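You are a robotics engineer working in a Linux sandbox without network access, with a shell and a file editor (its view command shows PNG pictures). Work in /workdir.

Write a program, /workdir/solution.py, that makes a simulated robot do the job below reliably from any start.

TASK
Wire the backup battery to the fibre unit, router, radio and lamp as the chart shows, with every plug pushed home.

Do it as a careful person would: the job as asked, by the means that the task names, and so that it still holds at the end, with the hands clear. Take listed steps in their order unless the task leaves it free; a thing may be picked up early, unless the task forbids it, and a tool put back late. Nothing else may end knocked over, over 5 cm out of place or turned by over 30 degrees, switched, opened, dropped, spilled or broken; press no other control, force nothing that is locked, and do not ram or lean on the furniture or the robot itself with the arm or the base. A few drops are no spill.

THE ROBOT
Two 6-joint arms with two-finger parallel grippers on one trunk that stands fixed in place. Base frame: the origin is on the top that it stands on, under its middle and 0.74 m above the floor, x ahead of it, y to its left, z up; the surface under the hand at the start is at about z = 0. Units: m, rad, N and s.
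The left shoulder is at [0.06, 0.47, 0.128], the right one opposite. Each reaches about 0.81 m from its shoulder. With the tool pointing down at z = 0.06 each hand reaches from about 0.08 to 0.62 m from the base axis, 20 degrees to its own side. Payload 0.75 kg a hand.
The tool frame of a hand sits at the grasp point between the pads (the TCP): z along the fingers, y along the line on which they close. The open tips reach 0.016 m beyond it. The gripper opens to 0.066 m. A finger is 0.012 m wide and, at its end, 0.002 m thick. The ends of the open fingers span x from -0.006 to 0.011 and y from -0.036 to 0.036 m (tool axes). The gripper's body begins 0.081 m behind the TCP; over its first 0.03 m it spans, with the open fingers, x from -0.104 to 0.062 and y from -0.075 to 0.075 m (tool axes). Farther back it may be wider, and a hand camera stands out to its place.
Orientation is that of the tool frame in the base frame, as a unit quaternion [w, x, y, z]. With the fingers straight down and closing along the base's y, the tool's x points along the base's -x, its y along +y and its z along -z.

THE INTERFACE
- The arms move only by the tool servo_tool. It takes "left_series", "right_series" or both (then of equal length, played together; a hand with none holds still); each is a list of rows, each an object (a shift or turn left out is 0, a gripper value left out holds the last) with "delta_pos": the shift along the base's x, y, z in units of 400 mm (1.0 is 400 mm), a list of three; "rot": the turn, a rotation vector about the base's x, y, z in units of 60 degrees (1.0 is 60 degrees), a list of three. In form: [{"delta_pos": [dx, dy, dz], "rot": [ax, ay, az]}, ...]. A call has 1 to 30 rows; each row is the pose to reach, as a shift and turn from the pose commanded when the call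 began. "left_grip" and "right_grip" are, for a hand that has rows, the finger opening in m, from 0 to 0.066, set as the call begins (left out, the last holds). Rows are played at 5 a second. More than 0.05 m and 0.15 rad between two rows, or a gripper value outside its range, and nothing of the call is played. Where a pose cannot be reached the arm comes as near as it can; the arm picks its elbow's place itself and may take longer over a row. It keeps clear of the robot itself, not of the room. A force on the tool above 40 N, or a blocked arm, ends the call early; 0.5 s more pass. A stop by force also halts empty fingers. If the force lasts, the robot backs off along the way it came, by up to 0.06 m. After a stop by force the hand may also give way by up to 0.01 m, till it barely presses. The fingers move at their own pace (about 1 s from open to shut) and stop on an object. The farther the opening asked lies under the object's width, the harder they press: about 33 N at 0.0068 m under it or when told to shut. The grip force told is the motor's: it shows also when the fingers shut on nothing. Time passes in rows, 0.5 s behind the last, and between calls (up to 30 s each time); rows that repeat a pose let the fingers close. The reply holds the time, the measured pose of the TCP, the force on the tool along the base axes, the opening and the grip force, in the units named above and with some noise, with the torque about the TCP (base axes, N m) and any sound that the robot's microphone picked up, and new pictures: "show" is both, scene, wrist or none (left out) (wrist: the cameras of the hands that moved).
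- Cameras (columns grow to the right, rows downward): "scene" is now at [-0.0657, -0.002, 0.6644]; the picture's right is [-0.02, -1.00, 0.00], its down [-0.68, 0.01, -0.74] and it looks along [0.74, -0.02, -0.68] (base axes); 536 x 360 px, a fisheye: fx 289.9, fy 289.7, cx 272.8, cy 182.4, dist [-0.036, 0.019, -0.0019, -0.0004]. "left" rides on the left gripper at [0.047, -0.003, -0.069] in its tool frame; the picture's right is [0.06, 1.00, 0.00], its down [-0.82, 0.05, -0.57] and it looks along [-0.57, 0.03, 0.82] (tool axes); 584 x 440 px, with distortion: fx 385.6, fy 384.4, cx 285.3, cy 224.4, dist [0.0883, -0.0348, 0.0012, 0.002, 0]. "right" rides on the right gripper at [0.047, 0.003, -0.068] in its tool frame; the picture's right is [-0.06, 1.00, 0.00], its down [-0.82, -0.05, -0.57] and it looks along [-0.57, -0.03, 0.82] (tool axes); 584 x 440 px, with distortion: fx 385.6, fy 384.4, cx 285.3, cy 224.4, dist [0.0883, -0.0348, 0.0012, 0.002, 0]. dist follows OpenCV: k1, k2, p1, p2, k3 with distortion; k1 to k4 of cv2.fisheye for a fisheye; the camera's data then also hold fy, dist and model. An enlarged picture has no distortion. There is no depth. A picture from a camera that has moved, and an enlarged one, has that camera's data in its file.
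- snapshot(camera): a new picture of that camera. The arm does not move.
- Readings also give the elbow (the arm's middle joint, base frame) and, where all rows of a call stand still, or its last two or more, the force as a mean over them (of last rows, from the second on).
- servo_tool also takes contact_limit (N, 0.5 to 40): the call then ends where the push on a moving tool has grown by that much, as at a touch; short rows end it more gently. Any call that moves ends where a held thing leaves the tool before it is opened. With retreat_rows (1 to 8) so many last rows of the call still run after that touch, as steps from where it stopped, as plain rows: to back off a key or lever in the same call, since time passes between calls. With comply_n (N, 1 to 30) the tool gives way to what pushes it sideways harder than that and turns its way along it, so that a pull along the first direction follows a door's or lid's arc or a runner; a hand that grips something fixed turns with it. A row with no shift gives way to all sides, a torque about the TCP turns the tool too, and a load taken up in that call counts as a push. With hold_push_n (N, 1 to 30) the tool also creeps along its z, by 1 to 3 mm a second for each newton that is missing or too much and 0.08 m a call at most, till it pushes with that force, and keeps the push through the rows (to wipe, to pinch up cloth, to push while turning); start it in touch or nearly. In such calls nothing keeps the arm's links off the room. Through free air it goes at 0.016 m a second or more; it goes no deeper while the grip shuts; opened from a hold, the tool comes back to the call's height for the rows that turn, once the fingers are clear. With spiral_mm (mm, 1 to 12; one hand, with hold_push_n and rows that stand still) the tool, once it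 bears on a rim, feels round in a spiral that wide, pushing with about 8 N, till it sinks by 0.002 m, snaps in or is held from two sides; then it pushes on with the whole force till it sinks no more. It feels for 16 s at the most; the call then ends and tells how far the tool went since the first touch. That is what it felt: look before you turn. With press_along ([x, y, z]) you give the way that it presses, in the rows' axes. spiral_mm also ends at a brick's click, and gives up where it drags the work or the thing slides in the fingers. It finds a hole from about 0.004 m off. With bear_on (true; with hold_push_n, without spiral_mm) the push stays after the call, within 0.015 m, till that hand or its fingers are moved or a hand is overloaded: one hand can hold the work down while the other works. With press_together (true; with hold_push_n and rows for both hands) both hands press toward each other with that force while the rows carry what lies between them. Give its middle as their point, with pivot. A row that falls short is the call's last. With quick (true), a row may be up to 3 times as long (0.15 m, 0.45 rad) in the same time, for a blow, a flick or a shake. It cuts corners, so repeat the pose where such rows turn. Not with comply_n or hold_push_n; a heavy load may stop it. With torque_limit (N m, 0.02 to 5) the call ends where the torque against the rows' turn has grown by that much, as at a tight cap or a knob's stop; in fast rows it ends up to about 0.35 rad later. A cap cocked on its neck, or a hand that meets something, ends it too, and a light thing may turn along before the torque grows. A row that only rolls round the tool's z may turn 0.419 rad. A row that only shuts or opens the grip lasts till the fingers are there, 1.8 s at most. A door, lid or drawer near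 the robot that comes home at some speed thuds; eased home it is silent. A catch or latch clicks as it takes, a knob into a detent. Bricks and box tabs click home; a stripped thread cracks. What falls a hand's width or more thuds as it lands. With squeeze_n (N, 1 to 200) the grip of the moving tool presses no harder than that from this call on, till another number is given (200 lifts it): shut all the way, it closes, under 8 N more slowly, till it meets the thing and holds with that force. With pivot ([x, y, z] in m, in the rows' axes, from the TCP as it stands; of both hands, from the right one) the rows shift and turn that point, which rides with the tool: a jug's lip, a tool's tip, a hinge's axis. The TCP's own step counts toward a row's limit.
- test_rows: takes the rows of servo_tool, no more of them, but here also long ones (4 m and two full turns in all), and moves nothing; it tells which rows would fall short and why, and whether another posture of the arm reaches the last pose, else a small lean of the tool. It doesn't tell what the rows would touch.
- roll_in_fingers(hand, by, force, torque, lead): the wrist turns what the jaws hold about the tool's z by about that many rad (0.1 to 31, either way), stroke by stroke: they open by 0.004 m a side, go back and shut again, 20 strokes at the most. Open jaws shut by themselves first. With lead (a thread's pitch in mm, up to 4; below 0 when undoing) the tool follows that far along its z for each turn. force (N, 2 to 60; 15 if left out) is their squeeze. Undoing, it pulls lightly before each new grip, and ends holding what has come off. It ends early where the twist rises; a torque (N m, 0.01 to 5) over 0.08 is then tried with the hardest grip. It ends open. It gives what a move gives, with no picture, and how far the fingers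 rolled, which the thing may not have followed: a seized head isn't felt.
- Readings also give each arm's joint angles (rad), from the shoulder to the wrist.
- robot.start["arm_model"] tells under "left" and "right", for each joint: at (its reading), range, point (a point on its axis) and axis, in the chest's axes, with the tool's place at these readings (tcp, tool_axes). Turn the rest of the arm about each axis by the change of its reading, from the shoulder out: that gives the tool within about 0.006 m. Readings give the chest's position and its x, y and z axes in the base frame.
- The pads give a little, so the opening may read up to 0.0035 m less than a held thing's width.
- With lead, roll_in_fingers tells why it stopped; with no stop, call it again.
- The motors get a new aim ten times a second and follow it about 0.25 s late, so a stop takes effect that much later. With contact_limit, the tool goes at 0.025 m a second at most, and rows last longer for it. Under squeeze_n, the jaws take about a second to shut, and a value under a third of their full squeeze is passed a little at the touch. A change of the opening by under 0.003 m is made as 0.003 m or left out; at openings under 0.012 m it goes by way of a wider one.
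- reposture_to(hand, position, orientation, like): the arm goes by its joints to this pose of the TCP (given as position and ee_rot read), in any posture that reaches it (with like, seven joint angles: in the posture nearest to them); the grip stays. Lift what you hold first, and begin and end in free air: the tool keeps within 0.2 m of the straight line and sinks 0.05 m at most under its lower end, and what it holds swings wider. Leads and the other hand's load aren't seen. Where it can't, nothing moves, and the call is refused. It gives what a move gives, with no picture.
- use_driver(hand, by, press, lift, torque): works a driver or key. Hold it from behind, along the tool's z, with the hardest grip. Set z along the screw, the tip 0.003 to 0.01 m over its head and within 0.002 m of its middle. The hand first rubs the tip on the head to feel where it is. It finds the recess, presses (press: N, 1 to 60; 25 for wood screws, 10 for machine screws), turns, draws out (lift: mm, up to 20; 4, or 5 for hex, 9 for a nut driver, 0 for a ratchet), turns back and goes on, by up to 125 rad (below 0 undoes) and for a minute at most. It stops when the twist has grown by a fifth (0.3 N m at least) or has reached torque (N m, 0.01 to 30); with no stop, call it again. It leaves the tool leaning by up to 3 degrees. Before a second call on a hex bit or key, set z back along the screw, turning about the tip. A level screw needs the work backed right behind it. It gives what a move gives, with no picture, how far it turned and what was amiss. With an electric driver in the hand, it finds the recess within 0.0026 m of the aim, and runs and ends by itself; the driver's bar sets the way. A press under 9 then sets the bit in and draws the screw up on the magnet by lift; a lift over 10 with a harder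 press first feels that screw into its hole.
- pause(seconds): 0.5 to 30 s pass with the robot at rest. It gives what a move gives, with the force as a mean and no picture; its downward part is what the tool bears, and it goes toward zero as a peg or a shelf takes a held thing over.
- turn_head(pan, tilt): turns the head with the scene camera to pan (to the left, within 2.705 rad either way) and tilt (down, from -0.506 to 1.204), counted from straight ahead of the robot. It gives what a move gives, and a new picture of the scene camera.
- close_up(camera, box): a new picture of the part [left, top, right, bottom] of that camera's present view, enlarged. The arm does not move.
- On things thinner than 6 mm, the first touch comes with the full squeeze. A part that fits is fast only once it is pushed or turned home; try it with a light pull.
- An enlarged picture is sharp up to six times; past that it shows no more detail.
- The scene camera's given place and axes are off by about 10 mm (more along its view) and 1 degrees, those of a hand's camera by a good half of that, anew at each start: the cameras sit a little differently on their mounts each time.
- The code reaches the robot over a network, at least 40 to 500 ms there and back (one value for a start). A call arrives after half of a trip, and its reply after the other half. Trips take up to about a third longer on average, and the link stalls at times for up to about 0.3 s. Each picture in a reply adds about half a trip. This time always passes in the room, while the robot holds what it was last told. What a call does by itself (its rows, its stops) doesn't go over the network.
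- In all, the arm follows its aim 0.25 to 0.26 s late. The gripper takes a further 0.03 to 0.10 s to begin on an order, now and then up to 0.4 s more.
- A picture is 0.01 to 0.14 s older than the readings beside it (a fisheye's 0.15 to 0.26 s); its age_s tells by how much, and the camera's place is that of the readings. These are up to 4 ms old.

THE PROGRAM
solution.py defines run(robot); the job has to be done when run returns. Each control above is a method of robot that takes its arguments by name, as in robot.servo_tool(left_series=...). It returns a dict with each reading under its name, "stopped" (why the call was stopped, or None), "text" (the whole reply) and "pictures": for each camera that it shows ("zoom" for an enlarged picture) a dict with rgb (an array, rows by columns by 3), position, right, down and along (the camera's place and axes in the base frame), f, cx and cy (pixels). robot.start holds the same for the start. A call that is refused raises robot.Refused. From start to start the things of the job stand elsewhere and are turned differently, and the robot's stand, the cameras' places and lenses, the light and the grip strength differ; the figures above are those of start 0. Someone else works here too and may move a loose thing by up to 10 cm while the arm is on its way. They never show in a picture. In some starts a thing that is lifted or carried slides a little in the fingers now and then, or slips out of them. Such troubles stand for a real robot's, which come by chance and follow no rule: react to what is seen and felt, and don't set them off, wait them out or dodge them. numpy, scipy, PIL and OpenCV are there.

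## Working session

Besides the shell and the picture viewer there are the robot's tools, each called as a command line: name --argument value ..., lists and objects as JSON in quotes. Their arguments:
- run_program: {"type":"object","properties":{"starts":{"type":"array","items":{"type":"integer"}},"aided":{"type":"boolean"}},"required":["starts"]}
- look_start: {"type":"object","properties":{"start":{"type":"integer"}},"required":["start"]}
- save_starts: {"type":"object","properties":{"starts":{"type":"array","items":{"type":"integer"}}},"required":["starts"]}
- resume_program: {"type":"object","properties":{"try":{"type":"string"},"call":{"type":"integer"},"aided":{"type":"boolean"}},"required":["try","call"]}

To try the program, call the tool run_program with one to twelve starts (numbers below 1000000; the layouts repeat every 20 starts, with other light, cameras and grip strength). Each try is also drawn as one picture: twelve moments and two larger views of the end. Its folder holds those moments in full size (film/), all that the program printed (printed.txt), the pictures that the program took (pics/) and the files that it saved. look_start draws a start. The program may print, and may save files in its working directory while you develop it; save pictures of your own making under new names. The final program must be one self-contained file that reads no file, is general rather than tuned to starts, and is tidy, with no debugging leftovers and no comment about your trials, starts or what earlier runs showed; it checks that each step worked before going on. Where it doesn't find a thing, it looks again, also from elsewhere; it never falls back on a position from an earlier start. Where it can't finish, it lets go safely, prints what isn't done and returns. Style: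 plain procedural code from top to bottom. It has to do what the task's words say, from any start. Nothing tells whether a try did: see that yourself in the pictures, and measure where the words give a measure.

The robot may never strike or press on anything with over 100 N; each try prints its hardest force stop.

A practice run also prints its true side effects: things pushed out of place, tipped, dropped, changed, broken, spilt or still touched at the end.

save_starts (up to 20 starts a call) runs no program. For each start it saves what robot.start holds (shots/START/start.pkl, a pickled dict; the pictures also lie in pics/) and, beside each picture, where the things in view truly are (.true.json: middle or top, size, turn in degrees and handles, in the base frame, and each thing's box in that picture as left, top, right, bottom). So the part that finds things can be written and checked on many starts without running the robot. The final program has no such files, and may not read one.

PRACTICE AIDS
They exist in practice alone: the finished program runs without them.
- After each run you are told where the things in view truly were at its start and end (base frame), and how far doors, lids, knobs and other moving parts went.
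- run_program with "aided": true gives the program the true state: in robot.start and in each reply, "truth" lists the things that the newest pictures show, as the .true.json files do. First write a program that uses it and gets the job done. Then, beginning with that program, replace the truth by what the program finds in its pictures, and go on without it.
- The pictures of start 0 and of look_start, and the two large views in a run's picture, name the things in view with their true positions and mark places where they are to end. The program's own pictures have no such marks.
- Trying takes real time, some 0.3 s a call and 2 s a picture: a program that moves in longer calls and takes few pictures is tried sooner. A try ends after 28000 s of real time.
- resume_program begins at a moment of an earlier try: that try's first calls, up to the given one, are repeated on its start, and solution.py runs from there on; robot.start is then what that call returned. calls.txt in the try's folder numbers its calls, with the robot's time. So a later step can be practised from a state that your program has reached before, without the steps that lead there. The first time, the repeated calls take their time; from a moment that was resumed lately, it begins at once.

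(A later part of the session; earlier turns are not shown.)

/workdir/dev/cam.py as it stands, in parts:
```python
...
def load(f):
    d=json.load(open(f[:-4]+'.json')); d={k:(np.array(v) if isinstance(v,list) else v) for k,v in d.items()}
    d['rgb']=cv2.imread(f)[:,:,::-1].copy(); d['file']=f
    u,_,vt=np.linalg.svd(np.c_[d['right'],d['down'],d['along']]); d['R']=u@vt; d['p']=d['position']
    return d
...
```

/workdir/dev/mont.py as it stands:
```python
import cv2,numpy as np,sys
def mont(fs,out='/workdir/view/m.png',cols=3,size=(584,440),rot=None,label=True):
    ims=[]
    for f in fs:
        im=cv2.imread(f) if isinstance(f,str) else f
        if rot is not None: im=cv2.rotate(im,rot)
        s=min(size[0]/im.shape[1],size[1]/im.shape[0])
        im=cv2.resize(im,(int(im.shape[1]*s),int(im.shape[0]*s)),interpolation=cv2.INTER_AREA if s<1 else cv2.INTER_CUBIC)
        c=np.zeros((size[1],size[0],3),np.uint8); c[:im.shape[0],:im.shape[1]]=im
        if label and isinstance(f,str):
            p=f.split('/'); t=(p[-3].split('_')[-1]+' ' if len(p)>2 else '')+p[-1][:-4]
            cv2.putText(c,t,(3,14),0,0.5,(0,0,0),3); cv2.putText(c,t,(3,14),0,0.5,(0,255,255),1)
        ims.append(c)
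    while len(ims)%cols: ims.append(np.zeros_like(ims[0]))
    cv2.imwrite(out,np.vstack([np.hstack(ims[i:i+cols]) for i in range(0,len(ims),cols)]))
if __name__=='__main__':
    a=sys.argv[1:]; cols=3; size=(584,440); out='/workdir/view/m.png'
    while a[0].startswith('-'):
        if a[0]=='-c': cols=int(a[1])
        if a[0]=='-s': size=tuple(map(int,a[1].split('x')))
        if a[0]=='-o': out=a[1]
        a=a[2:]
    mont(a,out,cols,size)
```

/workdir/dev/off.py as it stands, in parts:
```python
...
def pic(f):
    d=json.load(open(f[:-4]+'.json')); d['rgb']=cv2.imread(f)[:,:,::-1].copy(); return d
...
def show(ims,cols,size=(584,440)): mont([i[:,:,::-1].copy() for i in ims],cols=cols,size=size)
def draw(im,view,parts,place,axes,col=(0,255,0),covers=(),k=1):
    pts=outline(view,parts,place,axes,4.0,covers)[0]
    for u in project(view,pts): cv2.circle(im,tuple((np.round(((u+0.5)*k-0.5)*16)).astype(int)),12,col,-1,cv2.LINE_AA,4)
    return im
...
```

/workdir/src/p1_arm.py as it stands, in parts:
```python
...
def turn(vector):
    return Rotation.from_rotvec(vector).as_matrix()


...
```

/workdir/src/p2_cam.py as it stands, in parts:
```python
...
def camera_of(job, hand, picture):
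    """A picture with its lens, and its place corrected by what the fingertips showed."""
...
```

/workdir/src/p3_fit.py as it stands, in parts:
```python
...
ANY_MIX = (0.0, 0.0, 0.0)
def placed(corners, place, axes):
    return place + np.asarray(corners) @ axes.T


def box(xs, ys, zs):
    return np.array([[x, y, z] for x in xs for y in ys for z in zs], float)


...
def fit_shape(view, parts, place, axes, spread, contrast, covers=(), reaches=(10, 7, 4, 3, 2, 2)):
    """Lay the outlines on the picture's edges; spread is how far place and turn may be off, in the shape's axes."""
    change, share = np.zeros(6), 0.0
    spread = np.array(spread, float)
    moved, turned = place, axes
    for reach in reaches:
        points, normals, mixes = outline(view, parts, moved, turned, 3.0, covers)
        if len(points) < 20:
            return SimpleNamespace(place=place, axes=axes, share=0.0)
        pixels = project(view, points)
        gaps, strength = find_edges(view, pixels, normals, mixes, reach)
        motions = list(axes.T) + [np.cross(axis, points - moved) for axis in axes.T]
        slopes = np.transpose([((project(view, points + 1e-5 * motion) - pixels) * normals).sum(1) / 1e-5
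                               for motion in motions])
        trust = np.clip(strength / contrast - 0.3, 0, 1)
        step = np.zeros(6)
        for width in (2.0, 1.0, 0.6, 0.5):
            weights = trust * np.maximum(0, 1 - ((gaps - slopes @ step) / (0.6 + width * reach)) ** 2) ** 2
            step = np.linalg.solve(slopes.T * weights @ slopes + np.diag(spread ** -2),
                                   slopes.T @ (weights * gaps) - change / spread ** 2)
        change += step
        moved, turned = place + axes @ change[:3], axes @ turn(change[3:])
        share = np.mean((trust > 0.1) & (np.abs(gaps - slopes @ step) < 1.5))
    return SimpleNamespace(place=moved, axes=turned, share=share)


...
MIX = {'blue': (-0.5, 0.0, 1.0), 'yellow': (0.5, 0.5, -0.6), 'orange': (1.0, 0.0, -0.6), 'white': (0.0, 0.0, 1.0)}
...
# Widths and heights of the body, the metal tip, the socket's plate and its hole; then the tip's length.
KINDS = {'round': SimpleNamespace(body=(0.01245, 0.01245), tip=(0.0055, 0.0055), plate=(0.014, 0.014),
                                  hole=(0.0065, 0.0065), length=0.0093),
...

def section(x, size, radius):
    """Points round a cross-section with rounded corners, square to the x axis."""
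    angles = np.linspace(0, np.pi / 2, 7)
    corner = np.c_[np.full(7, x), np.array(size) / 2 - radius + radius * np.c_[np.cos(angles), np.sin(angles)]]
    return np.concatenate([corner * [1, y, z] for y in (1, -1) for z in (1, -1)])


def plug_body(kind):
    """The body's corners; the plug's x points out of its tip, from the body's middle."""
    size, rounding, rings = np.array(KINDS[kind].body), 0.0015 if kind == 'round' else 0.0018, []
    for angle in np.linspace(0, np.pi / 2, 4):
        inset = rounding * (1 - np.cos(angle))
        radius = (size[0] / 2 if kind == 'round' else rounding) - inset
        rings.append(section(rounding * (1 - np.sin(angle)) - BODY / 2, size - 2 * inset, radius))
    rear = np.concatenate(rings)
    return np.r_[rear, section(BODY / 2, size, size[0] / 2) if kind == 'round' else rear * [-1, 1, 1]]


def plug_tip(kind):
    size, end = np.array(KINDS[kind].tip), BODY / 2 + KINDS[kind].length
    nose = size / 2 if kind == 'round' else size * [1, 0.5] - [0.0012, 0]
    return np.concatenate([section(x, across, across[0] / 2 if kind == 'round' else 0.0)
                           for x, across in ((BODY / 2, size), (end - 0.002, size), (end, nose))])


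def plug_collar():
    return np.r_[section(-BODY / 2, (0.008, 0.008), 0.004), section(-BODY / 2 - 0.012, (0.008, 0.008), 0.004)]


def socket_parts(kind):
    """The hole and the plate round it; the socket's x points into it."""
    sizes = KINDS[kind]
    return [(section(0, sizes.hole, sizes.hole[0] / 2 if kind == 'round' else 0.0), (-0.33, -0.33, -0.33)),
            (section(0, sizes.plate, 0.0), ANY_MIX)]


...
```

```bash
cd /workdir; cat src/p7_pick.py src/p8_push.py; cat dev/d3.py dev/trace.py dev/off.py
```

```text
# ---------------------------------------------------------------- picking plugs up and laying them down
# A grip is a hand with a facing (180 when the plug points away from the camera, else 0), a pitch and a roll.

PAD_MIDDLE = 0.004
PUSH_GRIP = -0.005
LOOK_HEIGHTS = (0.06, 0.025)


def bearing_of(axes):
    return np.degrees(np.arctan2(axes[1, 0], axes[0, 0]))


def lying(kind, place, bearing):
    return SimpleNamespace(kind=kind, place=np.r_[place[:2], KINDS[kind].body[1] / 2], axes=turn(Z * np.radians(bearing)))


def grip_pose(plug, grip, shift=PUSH_GRIP):
    """The tool pose that holds a plug this far ahead of its middle, the fingertips just off the table."""
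    pitch = np.radians(grip.pitch)
    slope = np.clip(np.arcsin(plug.axes[2, 0]), -0.15, 0.15)
    axes = turn(Z * np.radians(bearing_of(plug.axes))) @ turn(-Y * slope) @ hand_axes(grip.facing, grip.pitch, grip.roll)
    depth = 0.016 - (KINDS[plug.kind].body[1] / 2 - 0.0004 - 0.005 * abs(np.sin(pitch))) / np.cos(pitch)
    return plug.place + plug.axes[:, 0] * shift - axes @ [PAD_MIDDLE, 0, depth], axes


def can_take(job, plug, grip, slack):
    place, axes = grip_pose(plug, grip)
    return feasible(job, grip.hand, place, axes, slack) and reachable(grip.hand, place - axes[:, 2] * 0.045, axes, slack - 0.005)


def turns_short_way(hand, first, second):
    """Whether the wrist gets from one pose to the other without winding the lead round the long way."""
    midway = forward(hand, (inverse(hand, *first) + inverse(hand, *second)) / 2)[1]
    return midway[:2, 1] @ unit(first[1][:2, 1] + second[1][:2, 1] + 1e-9) > 0.5


def upright_grip(job, plug, hand, facing, slack, pitches=range(-40, 31, 10)):
    """The least leaning grip with this hand and facing that reaches the plug, or None."""
    for pitch, roll in sorted(((pitch, roll) for pitch in pitches for roll in range(-30, 31, 10)),
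                              key=lambda lean: np.hypot(lean[0] - 3, 1.6 * lean[1])):
        grip = SimpleNamespace(hand=hand, facing=facing, pitch=pitch, roll=roll)
        if can_take(job, plug, grip, slack):
            return grip
    return None


def push_pose(socket, grip, gap):
    """The tool pose that holds a plug with this grip, its tip at a gap from the socket."""
    place, axes = plug_before(socket, gap)
    return grip_pose(SimpleNamespace(kind=socket.kind, place=place, axes=axes), SimpleNamespace(**{**vars(grip), 'roll': 0}))


def stances(job, socket):
    """The hands and pitches with which a plug can be pushed into a socket, the best first."""
    grips = [SimpleNamespace(hand=hand, facing=180, pitch=pitch, roll=0) for pitch in (18, 14, 22, 11, 26, 8, 5) for hand in HANDS]
    return [grip for grip in grips if feasible(job, grip.hand, *push_pose(socket, grip, -KINDS[socket.kind].length))
            and reachable(grip.hand, *push_pose(socket, grip, 0.008), 0.003)]


def pushing_grip(job, plug, socket, slack):
    """A grip that takes the plug where it lies and can push it into the socket, or None."""
    for roll in (0, 10, -10, 20, -20) if plug.kind == 'round' else (0, 8, -8):
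        for stance in socket.stances:
            grip = SimpleNamespace(**{**vars(stance), 'roll': roll})
            if can_take(job, plug, grip, slack) and turns_short_way(grip.hand, grip_pose(plug, grip), push_pose(socket, grip, 0)):
                return grip
    return None


def plan_shift(job, plug, wanted, turn_by, socket=None):
    """Choose a grip, and a free place near the wanted one to lay the plug down, turned; from there it is to reach a socket."""
    table = look_down(job, *looks_from(wanted[1])[0])
    others = (table.colours >= 0) & (table.colours != COLOURS.index(plug.colour))
    room = cv2.distanceTransform((~others).astype(np.uint8), cv2.DIST_L2, 3) / 1000
    bearing = bearing_of(plug.axes) + turn_by
    spots = []
    for cell, free in zip(table.cells[::15, ::15].reshape(-1, 3), room[::15, ::15].ravel()):
        ahead, across, _ = (cell - job.board.place) @ job.board.axes
        if 0.06 < ahead < 0.25 and abs(across) < 0.52:
            spots.append((np.linalg.norm(cell[:2] - wanted[:2]) + 8 * max(0.0, 0.035 - free), cell))
    spots = [cell for _, cell in sorted(spots, key=lambda spot: spot[0])]
    if socket:
        shoulder = SHOULDER * [1, SIDE[socket.stances[0].hand], 1]
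        spots = ([cell for cell in spots if pushing_grip(job, lying(plug.kind, cell, bearing), socket, 0.012)]
                 + sorted(spots, key=lambda cell: np.linalg.norm(cell - shoulder)))
    grips = [upright_grip(job, plug, hand, facing, slack) for slack in (0.012, 0.0) for hand in HANDS for facing in (0, 180)]
    grips = sorted(filter(None, grips), key=lambda grip: np.hypot(grip.pitch, 1.6 * grip.roll) + grip.facing / 100)
    for cell in spots:
        # The lead springs back, so the plug is turned a little too far.
        laid = lying(plug.kind, cell, bearing + np.clip(turn_by / 4, -22, 22))
        for grip in grips:
            put = upright_grip(job, laid, grip.hand, grip.facing, 0.0, range(max(grip.pitch - 20, -40), min(grip.pitch + 21, 31), 10))
            if put and turns_short_way(grip.hand, grip_pose(plug, grip), grip_pose(laid, put)):
                return grip, laid, put
    raise Setback('the %s plug lies out of reach' % plug.colour)


def cluttered(table, plug, shift):
    """How much of the other leads lies where the fingers would come down."""
    along, across, _ = np.moveaxis((table.cells - plug.place) @ turn(Z * np.radians(bearing_of(plug.axes))), -1, 0)
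    beside = np.abs(across) - KINDS[plug.kind].body[0] / 2
    other = (table.colours >= 0) & (table.colours != COLOURS.index(plug.colour))
    return np.sum(other & (np.abs(along - shift) < 0.007) & (beside > 0.0005) & (beside < 0.009))


def held_now(job, hand, plug, view):
    """Fit the plug between the fingers; gives its pose in the tool's frame."""
    half = KINDS[plug.kind].body[0] / 2
    pads = [placed(box((-0.004, 0.011), (side * (half - 0.002), side * (half + 0.003)), (0.008, 0.011)), *view.tool)
            for side in (1, -1)]
    place, axes = placed(plug.place, *view.tool), view.tool[1] @ plug.axes
    spread = [0.003, 0.002, 0.003, 0.05, 0.15, 0.05]
    fit = fit_plug(view, plug.colour, plug.kind, place, axes, spread, pads, (6, 4, 3, 2, 2))
    for pitch in (0.0, 0.2, -0.2) if fit.share < 0.85 else ():
        tilted = axes @ turn(Y * pitch)
        _, slid = slide_shape(view, [(plug_body(plug.kind), MIX[plug.colour])], place, tilted, 0.007, 40, (-0.002, 0.002), pads)
        fit = max(fit, fit_plug(view, plug.colour, plug.kind, slid, tilted, spread, pads, (16, 12, 8, 5, 3, 2)),
                  key=lambda candidate: candidate.share)
    fit.place, fit.axes = (fit.place - view.tool[0]) @ view.tool[1], view.tool[1].T @ fit.axes
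    if plug.kind == 'round':
        across = unit(np.cross(np.cross(fit.axes[:, 0], plug.axes[:, 1]), fit.axes[:, 0]))
        fit.axes = np.c_[fit.axes[:, 0], across, np.cross(fit.axes[:, 0], across)]
    trace('held', fit.share, fit.place * 1000, np.degrees(turn_vector(fit.axes @ np.diag([-1, 1, -1.]))), opening(job, hand))
    if fit.share < 0.65 or abs(fit.place[1]) > 0.003:
        raise Setback('the %s plug is not between the fingers' % plug.colour)
    return fit


def pick_up(job, plug, grip, shifts):
    """Take a plug off the table, where its sides are free; gives its pose in the tool's frame."""
    hand, width = grip.hand, KINDS[plug.kind].body[0]
    place, axes = grip_pose(plug, grip)
    travel(job, hand, place - axes[:, 2] * LOOK_HEIGHTS[0], axes, grip=0.05)
    table = table_map(job, hand, snapshot(job, hand), plug.place, (0.06, 0.06))
    guesses = [guess for guess in plug_guesses(table, plug.colour) if guess.axes[:, 0] @ plug.axes[:, 0] > 0.8]
    seen = guesses and recognise_plug(job, hand, guesses[0], plug.colour, [plug.kind])
    if not seen:
        raise Setback('the %s plug is no longer where it was' % plug.colour)
    shift = min(shifts, key=lambda shift: cluttered(table, seen, shift) // 6)
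    crowded = cluttered(table, seen, shift) >= 12
    trace('pick', plug.colour, plug.kind, vars(grip), seen.place, bearing_of(seen.axes), shift, cluttered(table, seen, shift))
    place, axes = grip_pose(seen, grip, shift)
    if not feasible(job, hand, place, axes, -0.002):
        raise Setback('the %s plug lies otherwise than it seemed to' % plug.colour)
    nudge(job, hand, place - axes[:, 2] * LOOK_HEIGHTS[1], axes)
    seen = recognise_plug(job, hand, seen, plug.colour, [plug.kind]) or seen
    place, axes = grip_pose(seen, grip, shift)
    set_grip(job, hand, width + 0.011)
    nudge(job, hand, place - axes[:, 2] * 0.013, axes)
    move(job, hand, (place + Z * (0.003 if crowded else 0.0), axes), pace=0.004)
    trace(' down', (tool_pose(job, hand)[0] - place) @ axes * 1000, place[2])
    set_grip(job, hand, 0.0)
    if abs(opening(job, hand) - width + 0.001) > 0.003:
        raise Setback('the fingers missed the %s plug (%.4f)' % (plug.colour, opening(job, hand)))
    lifted = place + Z * 0.035 + X * max(0.0, job.board.place[0] + 0.06 - place[0]), axes
    move(job, hand, (place + Z * 0.015, axes), lifted, pace=0.008)
    seen.place, seen.axes = (seen.place - place) @ axes * [1, 0, 1], hand_axes(grip.facing, grip.pitch).T
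    return held_now(job, hand, seen, close_up(job, hand, placed(seen.place + box(*[(-0.017, 0.017)] * 2, [0.0]), *tool_pose(job, hand))))


def let_go(job, hand, width=0.032):
    """Open the fingers and draw them straight back."""
    set_grip(job, hand, width)
    place, axes = tool_pose(job, hand)
    move(job, hand, (place - axes[:, 2] * 0.03, axes), pace=0.008)


def shift_plug(job, plug, wanted, turn_by, socket=None):
    grip, laid, put = plan_shift(job, plug, wanted, turn_by, socket)
    trace('shift', plug.place, bearing_of(plug.axes), 'to', laid.place, bearing_of(laid.axes), vars(put))
    pick_up(job, plug, grip, (0.0, -0.004, 0.004, -0.008, 0.008))
    place, axes = grip_pose(laid, put, 0.0)
    travel(job, grip.hand, place + Z * 0.02, axes, heights=(0.05, 0.08, 0.12, 0.16), pace=0.02)
    move(job, grip.hand, (place + Z * 0.002, axes), pace=0.006)
    let_go(job, grip.hand)
    return laid.place


# ---------------------------------------------------------------- pushing a plug into its socket

def sight(job, hand, held, socket, reach):
    """One picture of the held plug and its socket: gives the plug in the tool's frame, and the socket as it is seen."""
    tool = tool_pose(job, hand)
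    view = close_up(job, hand, np.r_[placed(held.place + box(*[(-0.017, 0.017)] * 2, [0.0]), *tool),
                                     placed(box([0.0], *[(-0.01 - reach, 0.01 + reach)] * 2), socket.place, socket.axes)])
    held = held_now(job, hand, held, view)
    pose = placed(held.place, *view.tool), view.tool[1] @ held.axes
    covers = ([placed(corners, *view.tool) for corners in fingers(opening(job, hand))]
              + [placed(corners, *pose) for corners in (plug_body(held.kind), plug_tip(held.kind))])
    fit = fit_socket(view, socket, reach, covers)
    seen = SimpleNamespace(**{**vars(socket), **vars(fit)})
    tip = pose[0] + pose[1][:, 0] * (BODY / 2 + KINDS[held.kind].length)
    seen.miss = (tip - seen.place) @ seen.axes
    trace(' sight', fit.share, 'miss', seen.miss * 1000, np.degrees(turn_vector(seen.axes.T @ pose[1])), 'at', fit.place * 1000,
          np.degrees(turn_vector(fit.axes @ INWARDS)))
    return held, seen


def approach(job, hand, held, socket):
    """Bring the tip up to the hole in shorter and shorter steps, looking after each."""
    seen = socket
    for gap, reach in ((0.024, 0.012), (0.015, 0.006), (0.009, 0.003), (0.005, 0.003), (0.0025, 0.003)):
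        pose = tool_for(*plug_before(seen, gap), held)
        if gap == 0.024:
            travel(job, hand, *pose, heights=(0.06, 0.08, 0.12, 0.16), pace=0.02)
        else:
            nudge(job, hand, *pose, pace=0.003, gain=0.9)
        held, seen = sight(job, hand, held, seen, reach)
    return held, seen


def press(job, hand, held, axes, way, force):
    """Aim the joints so that the tip, where it is, pushes along a way, with the tool in these axes."""
    tip = held.place + held.axes[:, 0] * (BODY / 2 + KINDS[held.kind].length)
    joints = inverse(hand, placed(tip, *tool_pose(job, hand)) - axes @ tip, axes)
    torques = forward(hand, joints)[2].T @ np.r_[force * way, np.cross(axes @ tip, force * way)]
    aim = joints + SAG + job.trim[hand] + FRICTION * job.way[hand] + torques / STIFFNESS
    play(job, hand, list(np.linspace(job.aim[hand], aim, 5)[1:]) + [aim])
    return joints - joints_now(job, hand)


import pickle
def save(job,**kw):
    d={k:v for k,v in vars(job).items() if k not in('robot','reading')}; d['reading']={k:v for k,v in job.reading.items() if k!='pictures'}
    d.update(kw); pickle.dump(d,open('job.pkl','wb'))
def run(robot):
    job=new_job(robot)
    for hand in HANDS: take_command(job,hand,*park_pose(hand))
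    calibrate_cameras(job); find_board(job); find_sockets(job)
    for s in job.sockets.values(): s.stances=stances(job,s); trace(s.name,[(g.hand,g.pitch) for g in s.stances])
    socket=job.sockets['fibre unit']
    for attempt in range(4):
        plug=find_plug(job,'yellow','round',['round'],socket.place[1])
        grip=pushing_grip(job,plug,socket,0.008)
        if grip: break
        shift_plug(job,plug,socket.place+0.12*X,wrap(180-bearing_of(plug.axes)),socket)
    held=pick_up(job,plug,grip,(PUSH_GRIP,))
    held,seen=approach(job,grip.hand,held,socket)
    save(job,held=held,seen=seen,hand=grip.hand)

import time as _time
_LOG=[]
def _fmt(a):
    if isinstance(a,(float,np.floating)): return '%.4g'%a if abs(a)>=0.1 else '%.4f'%a
    if isinstance(a,(np.ndarray,list,tuple)): return '['+' '.join(_fmt(b) for b in a)+']'
    return str(a)
def trace(*a):
    with open('trace.txt','a') as f: f.write(' '.join(_fmt(b) for b in a)+'\n')
import glob,json,pickle,sys,numpy as np,cv2
exec(''.join(open(f).read() for f in sorted(glob.glob('/workdir/src/p*.py'))))
np.set_printoptions(precision=3,suppress=True,linewidth=200)
sys.path.insert(0,'/workdir/dev')
from mont import mont
def pic(f):
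    d=json.load(open(f[:-4]+'.json')); d['rgb']=cv2.imread(f)[:,:,::-1].copy(); return d
def offjob(s):
    class R: start=pickle.load(open(f'/workdir/shots/{s%20}/start.pkl','rb'))
    return new_job(R)
def pics(run):
    hand=None
    for f in sorted(glob.glob(f'/workdir/runs/{run}/pics/*.png')):
        k=f.split('_')[-1][:-4]
        if k in('left','right'): hand=k
        if k!='scene' and '000_' not in f: yield f,hand,k
def show(ims,cols,size=(584,440)): mont([i[:,:,::-1].copy() for i in ims],cols=cols,size=size)
def draw(im,view,parts,place,axes,col=(0,255,0),covers=(),k=1):
    pts=outline(view,parts,place,axes,4.0,covers)[0]
    for u in project(view,pts): cv2.circle(im,tuple((np.round(((u+0.5)*k-0.5)*16)).astype(int)),12,col,-1,cv2.LINE_AA,4)
    return im
ERR={(0,'left'):(-1,-2.1,-6.5),(0,'right'):(4.7,2.8,-6.7),(1,'left'):(-6.9,-2.5,6),(2,'left'):(2.4,-1.8,-6.7),(2,'right'):(-0.6,0.6,-2.3),(3,'left'):(4,-2.9,-8.6),(3,'right'):(11.2,3,-14.2),(4,'left'):(5.1,-.9,-5.8),(5,'left'):(-9.8,3,6.1),(6,'left'):(-.8,7.2,-.4),(6,'right'):(-.8,.4,-.4),(7,'left'):(-7.4,2.3,5.6),(7,'right'):(-3.1,-6.9,-2.2),(8,'left'):(-2.2,1.1,-4.2),(9,'left'):(2.4,-.3,-7.1),(9,'right'):(-4.8,4.1,5.9)}
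def caljob(s):
    job=offjob(s)
    for h in HANDS: job.mount[h].error=np.array(ERR.get((s,h),(0,0,0)))/1000
    job.board=SimpleNamespace(place=np.array([0.3,0,0]),axes=np.eye(3))
    return job
PAL=np.array([[0,0,255],[255,255,0],[255,100,0],[255,255,255],[0,0,0]],np.uint8)
def trace(*a): print(*a)
```

```bash
cd /workdir; cat runs/022_start0/trace.txt; tail -8 runs/022_start0/calls.txt; ls runs/022_start0 runs/022_start0/pics | tail -22; cat dev/t9.py; cat dev/mont.py
```

```text
board 0.5259 [0.325 -0.0230 0.0420] 1 [0.3223 -0.0254 0.0382]
socket USB A 0.9943 [0.319 0.0072 0.0387] [-3.021 -3.188 -0.2184]
socket USB B 1 [0.3158 0.0476 0.0381] [0.2883 -3.789 -0.0401]
socket radio 0.9689 [0.3174 0.1746 0.0387] [0.5246 -3.977 0.0398]
socket lamp 0.9339 [0.3189 0.323 0.0396] [0.9607 -2.716 -0.0320]
socket 12 V 0.9917 [0.3196 -0.0449 0.0393] [-2.931 -2.788 -0.0542]
socket 9 V 0.9421 [0.3207 -0.0963 0.0404] [-2.918 -1.901 0.1235]
socket router 0.959 [0.3201 -0.2281 0.0420] [-3.367 -0.8646 0.9869]
socket fibre unit 0.95 [0.316 -0.3746 0.0422] [-3.587 -0.7218 0.9733]
USB A [[left 18] [left 14] [left 11] [right 11]]
USB B [[left 18] [left 14] [left 22] [left 11] [left 26]]
radio []
lamp [[left 18] [left 22] [left 26]]
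12 V [[right 18] [right 14] [right 22] [right 11] [right 26]]
9 V [[right 18] [right 14] [right 22] [right 11] [right 26] [right 8]]
router [[right 18] [right 14] [right 22] [right 11] [right 26]]
fibre unit [[right 18] [right 14] [right 22] [right 11] [right 26] [right 8] [right 5]]
recognise yellow round 0.91 1 0.9764 True [0.3945 -0.3383 0.0117]
shift [0.3945 -0.3383 0.0117] -100.6 to [0.4434 -0.375 0.0062] 160.1 {'hand': 'right', 'facing': 0, 'pitch': 0, 'roll': 0}
recognise yellow round 0.8786 0.9296 0.9637 True [0.3892 -0.338 0.0083]
pick yellow round {'hand': 'right', 'facing': 0, 'pitch': 0, 'roll': 0} [0.3892 -0.338 0.0083] -99.29 0.0000 0
recognise yellow round 0.8949 0.9388 0.8563 True [0.3884 -0.3358 0.0080]
 down [-0.0603 -0.1499 0.2722] 0.0181
held 0.8466 [2.804 0.0628 9.678] [-0.6842 -0.0010 179.8] 0.0110
recognise yellow round 0.7391 1 0.9637 True [0.4492 -0.3838 0.0136]
recognise yellow round 0.7915 1 0.0000 True [0.4458 -0.3836 0.0088]
pick yellow round {'hand': 'right', 'facing': 180, 'pitch': 18, 'roll': -10} [0.4458 -0.3836 0.0088] -172 -0.0050 2
recognise yellow round 0.816 1 0.0000 True [0.445 -0.3814 0.0080]
 down [0.3127 0.4456 -0.6043] 0.0199
held 0.9037 [-0.7561 0.0858 13.24] [0.0479 19.16 0.2838] 0.0108
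held 0.96 [-1.009 0.0288 13.82] [0.0461 18.33 0.2598] 0.0108
 sight 0.9191 miss [-23.42 -0.0294 1.374] [-3.726 -2.176 -0.6401] at [315.7 -373.6 41.97] [-3.662 -1.181 1.245]
held 0.9888 [-0.5087 0.0976 12.87] [0.0582 19.79 0.3488] 0.0108
 sight 0.7986 miss [-15.81 -0.2984 3.149] [-0.5701 -0.1963 -0.2564] at [316.9 -373.5 42.21] [-3.908 -3.125 1.482]
held 0.8776 [-0.3444 0.1565 12.54] [0.0163 20.18 0.1199] 0.0108
 sight 0.955 miss [-9.051 -0.615 1.15] [-0.1761 -3.92 -0.7411] at [316.8 -373.5 41.83] [-4.185 -7.211 2.754]
held 0.9293 [-0.7535 0.105 13.3] [0.0094 19.07 0.0720] 0.0108
 sight 0.9293 miss [-2.799 -1.634 -0.0031] [-0.1042 -4.537 -0.0092] at [317.9 -373.1 42.38] [-4 -10.44 2.729]
held 0.9412 [-0.6768 0.1169 13.12] [0.0070 19.25 0.0586] 0.0108
 sight 0.9592 miss [-2.696 -0.864 0.9598] [-0.1 -0.123 -0.0973] at [317.8 -372.5 42.48] [-4.154 -10.71 2.845]
79 153.0 s servo_tool
80 153.2 s close_up
81 155.0 s servo_tool
82 155.1 s close_up
83 156.7 s servo_tool
84 156.9 s close_up
85 158.4 s servo_tool
86 158.6 s close_up
084_right.json
084_right.png
085_zoom.json
085_zoom.png
087_right.json
087_right.png
088_zoom.json
088_zoom.png
091_zoom.json
091_zoom.png
098_zoom.json
098_zoom.png
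100_zoom.json
100_zoom.png
102_zoom.json
102_zoom.png
104_zoom.json
104_zoom.png
107_zoom.json
107_zoom.png
109_zoom.json
109_zoom.png
exec(open('/workdir/dev/off.py').read())
job=caljob(0)
def prism(R,r):
    a=np.arange(16)*np.pi/8
    ring=lambda x,r: np.c_[np.full(16,x),r*np.cos(a),r*np.sin(a)]
    return np.r_[ring(0.014,R),ring(-0.014+r,R),ring(-0.014+r*0.29,R-r*0.29),ring(-0.014,R-r)]
K,T,M=pickle.load(open('/workdir/runs/019_start0/kept.pkl','rb'))
L=[('012','orange round plug',1),('015','orange round plug',1),('019','yellow round plug',1),('022','yellow round plug',1),('034','blue round plug',0),('038','blue round plug',0)]
Rs=(6.0,6.1,6.2,6.25,6.3,6.4); rs=(0.8,1.2,1.6,2.0); tot=np.zeros((len(Rs),len(rs)))
for n,name,left in L:
    hand='left' if left else 'right'; t=T[(name,bool(left))]
    v=camera_of(job,hand,pic(f'/workdir/runs/015_start0/pics/{n}_zoom.png'))
    ax=turn(Z*np.radians(t['yaw']+90)); pl=np.array(t['centre'])
    sc,pl=slide_shape(v,[(plug_body('round'),MIX[name.split()[0]])],pl,ax,0.02,40,np.arange(-0.02,0.021,0.004))
    f=fit_plug(v,name.split()[0],'round',pl,ax,[0.005]*3+[0.05,0.05,0.1],[])
    for i,R in enumerate(Rs):
      for j,r in enumerate(rs):
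        parts=[(prism(R/1000,r/1000),ANY_MIX)]; cov=[placed(plug_collar(),f.place,f.axes)]; best=9
        for roll in (0,0.2):
            g=fit_shape(v,parts,f.place,f.axes@turn(X*roll),[0.01]*3+[0.1,0.05,0.1],20,cov,(5,3,2,2))
            pts,nr,mx=outline(v,parts,g.place,g.axes,3,cov); gp,st=find_edges(v,project(v,pts),nr,mx,3); best=min(best,np.sqrt(np.mean(np.minimum(gp**2,4))))
        tot[i,j]+=best/6
print(tot)
zs=sorted(glob.glob('/workdir/runs/021_start0/pics/*zoom.png'))[2:]
P=[[0.3191,0.0070,0.0384],[0.316,0.0477,0.0383],[0.317,0.1743,0.0387],[0.3187,0.3226,0.0393],[0.3199,-0.0450,0.0395],[0.3208,-0.0961,0.0408],[0.3197,-0.2279,0.0416],[0.3158,-0.3744,0.0419]]
ims=[]
for f,p,name in zip(zs,P,('USB A','USB B','radio','lamp','12 V','9 V','router','fibre unit')):
    hand='right' if name in('USB A','12 V','9 V','router','fibre unit') else 'left'; v=camera_of(job,hand,pic(f)); kind=SOCKETS[name][0]
    s=fit_socket(v,SimpleNamespace(kind=kind,place=np.array(p),axes=INWARDS),0.004,[])
    hp,pp=socket_parts(kind)
    s=fit_shape(v,[pp],s.place,s.axes,[0.002]*3+[0.03]*3,10,[],(3,2,2))
    out=[]
    for part in (hp,pp):
        pts,nr,mx=outline(v,[part],s.place,s.axes,2,[]); gp,st=find_edges(v,project(v,pts),nr,mx,4); sc=v.focal[0]/np.linalg.norm(s.place-v.place)/1000
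        out.append([np.median(gp[m])/sc/k for m,k in((nr[:,0]>0.9,1),(nr[:,0]<-0.9,1),(nr[:,1]>0.9,0.7),(nr[:,1]<-0.9,0.7))])
    print(name,np.array(out[0]).round(2),np.array(out[1]).round(2),round(sc,1))
    c=project(v,s.place).astype(int); ims.append(cv2.resize(v.rgb[max(c[1]-75,0):c[1]+75,max(c[0]-100,0):c[0]+100],None,fx=2,fy=2,interpolation=cv2.INTER_CUBIC))
show(ims,4,(400,300))
import cv2,numpy as np,sys
def mont(fs,out='/workdir/view/m.png',cols=3,size=(584,440),rot=None,label=True):
    ims=[]
    for f in fs:
        im=cv2.imread(f) if isinstance(f,str) else f
        if rot is not None: im=cv2.rotate(im,rot)
        s=min(size[0]/im.shape[1],size[1]/im.shape[0])
        im=cv2.resize(im,(int(im.shape[1]*s),int(im.shape[0]*s)),interpolation=cv2.INTER_AREA if s<1 else cv2.INTER_CUBIC)
        c=np.zeros((size[1],size[0],3),np.uint8); c[:im.shape[0],:im.shape[1]]=im
        if label and isinstance(f,str):
            p=f.split('/'); t=(p[-3].split('_')[-1]+' ' if len(p)>2 else '')+p[-1][:-4]
            cv2.putText(c,t,(3,14),0,0.5,(0,0,0),3); cv2.putText(c,t,(3,14),0,0.5,(0,255,255),1)
        ims.append(c)
    while len(ims)%cols: ims.append(np.zeros_like(ims[0]))
    cv2.imwrite(out,np.vstack([np.hstack(ims[i:i+cols]) for i in range(0,len(ims),cols)]))
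if __name__=='__main__':
    a=sys.argv[1:]; cols=3; size=(584,440); out='/workdir/view/m.png'
    while a[0].startswith('-'):
        if a[0]=='-c': cols=int(a[1])
        if a[0]=='-s': size=tuple(map(int,a[1].split('x')))
        if a[0]=='-o': out=a[1]
        a=a[2:]
    mont(a,out,cols,size)
```

View /workdir/start0/pics/000_scene.png

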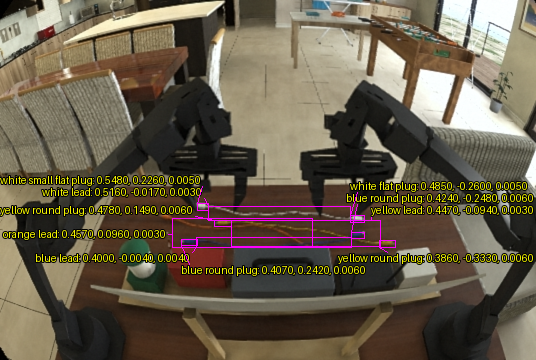

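```bash
cd /workdir; python3 dev/mont.py -c 3 runs/022_start0/pics/{098,100,102,104,107,109}_zoom.png; cat runs/022_start0/pics/109_zoom.json | head -40
```

```text
{"position": [0.4026, -0.3654, 0.1214], "right": [-0.0164, -0.9963, 0.084], "down": [-0.7249, 0.0697, 0.6854], "along": [-0.6887, -0.0497, -0.7234], "f": 1106.4, "cx": 337.9, "cy": 266.7, "age_s": 0.045}
```

View /workdir/view/m.png

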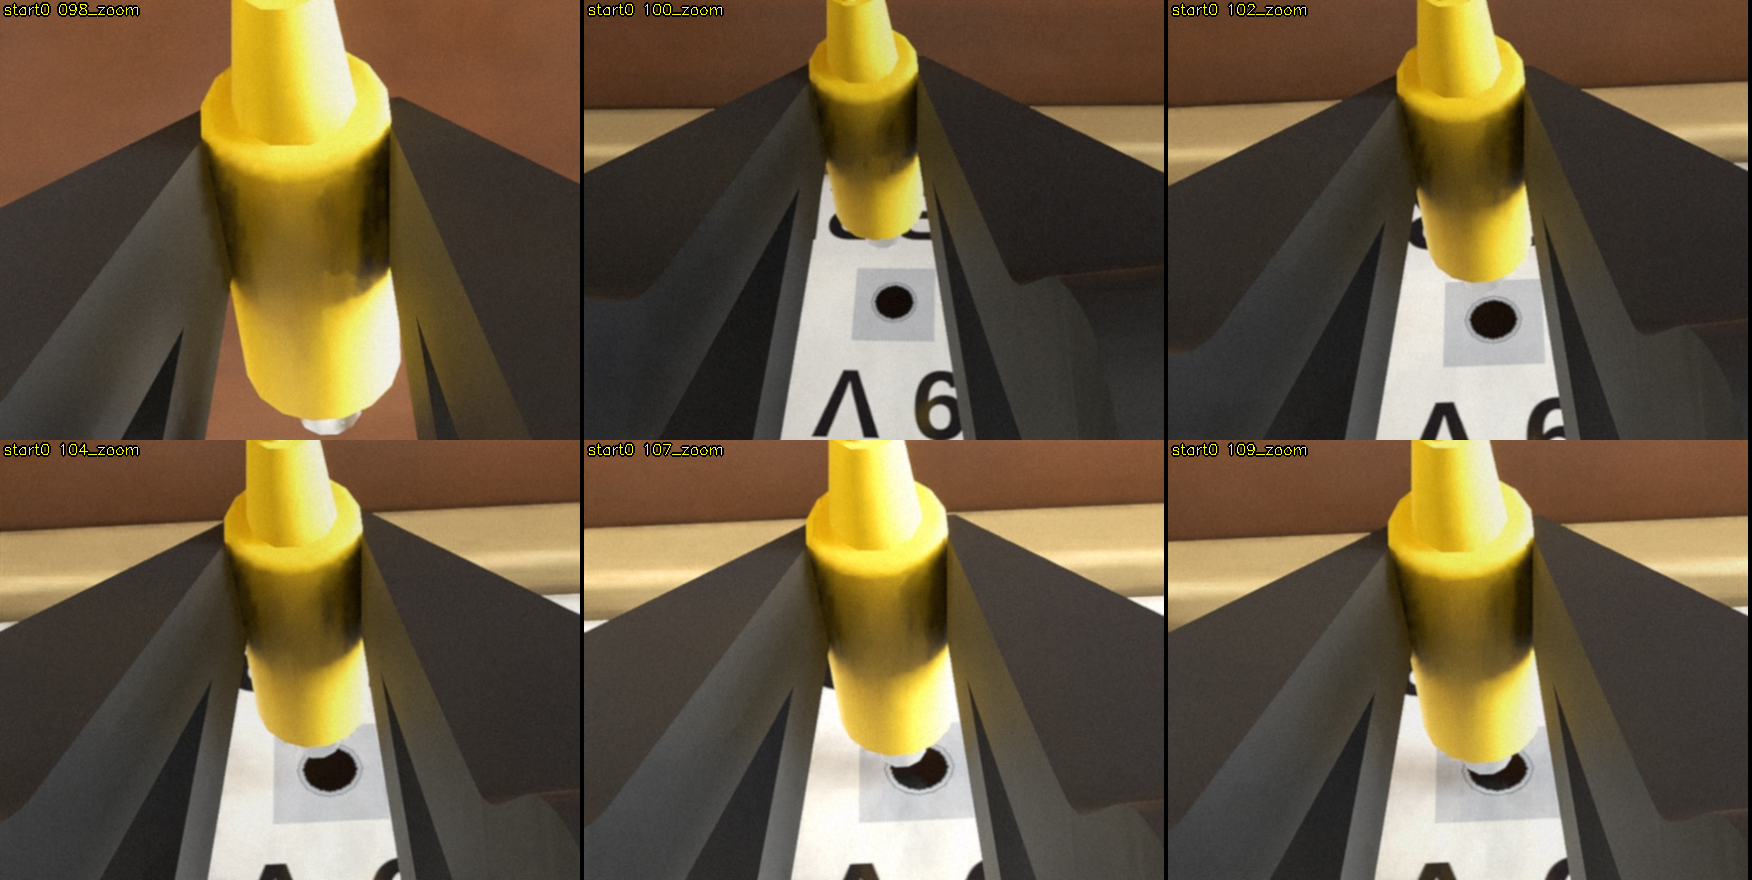

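```bash
cd /workdir; python3 - <<'E'
import re
f='src/p3_fit.py'; s=open(f).read()
s=s.replace('''        share = np.mean((trust > 0.1) & (np.abs(gaps - slopes @ step) < 1.5))
    return SimpleNamespace(place=moved, axes=turned, share=share)''','''        share = np.mean((trust > 0.1) * np.maximum(0, 1 - ((gaps - slopes @ step) / 2.5) ** 2))
    return SimpleNamespace(place=moved, axes=turned, share=share)''')
s=s.replace("body=(0.01245, 0.01245)","body=(0.01244, 0.01244)")
s=s.replace('''    angles = np.linspace(0, np.pi / 2, 7)
    corner = np.c_[np.full(7, x), np.array(size) / 2 - radius + radius * np.c_[np.cos(angles), np.sin(angles)]]''','''    angles = np.linspace(0, np.pi / 2, steps + 1)
    corner = np.c_[np.full(steps + 1, x), np.array(size) / 2 - radius + radius * np.c_[np.cos(angles), np.sin(angles)]]''')
s=s.replace("def section(x, size, radius):","def section(x, size, radius, steps=4):")
s=s.replace("0.0015 if kind == 'round' else 0.0018","0.001 if kind == 'round' else 0.0018")
s=s.replace("(section(0, sizes.hole, sizes.hole[0] / 2 if kind == 'round' else 0.0), (-0.33","(section(0.0004, sizes.hole, sizes.hole[0] / 2 if kind == 'round' else 0.0, 8), (-0.33")
open(f,'w').write(s)
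E
cat > dev/t10.py <<'E'
exec(open('/workdir/dev/off.py').read())
J=pickle.load(open('/workdir/runs/022_start0/job.pkl','rb')); job=SimpleNamespace(**J); held=J['held']
ims=[]
for n in ('098','100','102','104','107','109'):
    v=camera_of(job,'right',pic(f'/workdir/runs/022_start0/pics/{n}_zoom.png'))
    half=0.0062
    pads=[placed(box((-0.002,0.010),(side*(half-0.001),side*(half+0.003)),(0.012,0.0125)),*v.tool) for side in (1,-1)]
    for covers in ([],):
      res=[]
      for roll in (0,0.1,0.2,0.3):
        pl,ax=placed(held.place,*v.tool),v.tool[1]@held.axes@turn(X*roll)
        f=SimpleNamespace(place=pl,axes=ax)
        for mix,st in ((MIX['yellow'],(6,4,3)),(ANY_MIX,(3,2,2,2))):
            f=fit_shape(v,[(plug_body('round'),mix)],f.place,f.axes,[0.003,0.002,0.003,0.2,0.15,0.05],12,covers+[placed(plug_collar(),f.place,f.axes)],st)
        p=(f.place-v.tool[0])@v.tool[1]; a=v.tool[1].T@f.axes
        tip=p+a[:,0]*0.0233
        res.append((f.share,p*1000,tip*1000,np.degrees(np.arcsin(a[2,0])),np.degrees(np.arcsin(a[1,0])),np.degrees(np.arcsin(a[1,2]))%22.5,f))
      for r in res: print(n,'%.3f'%r[0],r[1],r[2],np.round(r[3:6],2))
      f=max(res,key=lambda r:r[0])[-1]
    im=v.rgb.copy(); draw(im,v,[(plug_body('round'),ANY_MIX),(plug_tip('round'),ANY_MIX)],f.place,f.axes,covers=[placed(plug_collar(),f.place,f.axes)]); ims.append(im)
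show(ims[:1]+ims[-2:],3)
E
python3 dev/t10.py
```

```text
098 0.675 [-1.51  -0.023 14.391] [-23.696  -0.141  21.51 ] [17.79 -0.29  6.7 ]
098 0.706 [-1.115  0.053 13.61 ] [-23.136  -0.081  21.222] [19.07 -0.33 14.29]
098 0.702 [-1.105  0.054 13.593] [-23.122  -0.082  21.216] [19.1  -0.33 14.3 ]
098 0.703 [-1.112  0.053 13.608] [-23.131  -0.083  21.225] [19.08 -0.33 14.34]
100 0.737 [-1.927 -0.155 15.267] [-24.25   -0.162  21.945] [16.66 -0.02  0.55]
100 0.758 [-1.585 -0.048 14.63 ] [-23.787  -0.081  21.698] [17.66 -0.08 11.23]
100 0.755 [-1.568 -0.043 14.585] [-23.762  -0.071  21.679] [17.73 -0.07 11.62]
100 0.758 [-1.591 -0.042 14.636] [-23.791  -0.051  21.713] [17.68 -0.02 11.53]
102 0.782 [-1.312 -0.01  14.094] [-23.396  -0.116  21.525] [18.6  -0.26 12.36]
102 0.793 [-1.317 -0.013 14.104] [-23.402  -0.125  21.529] [18.58 -0.27 12.2 ]
102 0.788 [-1.293 -0.007 14.052] [-23.368  -0.126  21.507] [18.66 -0.29 12.31]
102 0.780 [-1.275 -0.002 14.023] [-23.345  -0.118  21.493] [18.7  -0.28 12.31]
104 0.720 [-1.267  0.02  14.001] [-23.354  -0.07   21.421] [18.57 -0.22 12.77]
104 0.704 [-1.303  0.015 14.056] [-23.392  -0.037  21.47 ] [18.55 -0.13 12.86]
104 0.704 [-1.267  0.021 13.987] [-23.343  -0.035  21.44 ] [18.65 -0.14 12.86]
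104 0.708 [-1.293  0.019 14.038] [-23.378  -0.035  21.465] [18.59 -0.13 12.61]
107 0.778 [-1.434  0.01  14.308] [-23.565  -0.022  21.595] [18.23 -0.08 12.42]
107 0.767 [-1.474  0.003 14.386] [-23.623  -0.028  21.618] [18.08 -0.08 11.25]
107 0.770 [-1.474  0.003 14.387] [-23.624  -0.028  21.616] [18.08 -0.07 11.36]
107 0.762 [-1.473  0.002 14.388] [-23.622  -0.028  21.622] [18.09 -0.07 11.6 ]
109 0.757 [-1.778 -0.032 14.94 ] [-24.023  -0.026  21.872] [17.31  0.02 12.53]
109 0.749 [-1.677 -0.016 14.746] [-23.895  -0.015  21.763] [17.53  0.   11.71]
109 0.748 [-1.673 -0.013 14.741] [-23.89   -0.013  21.762] [17.54  0.   11.75]
109 0.750 [-1.674 -0.016 14.744] [-23.891  -0.013  21.765] [17.54  0.01 11.89]
```

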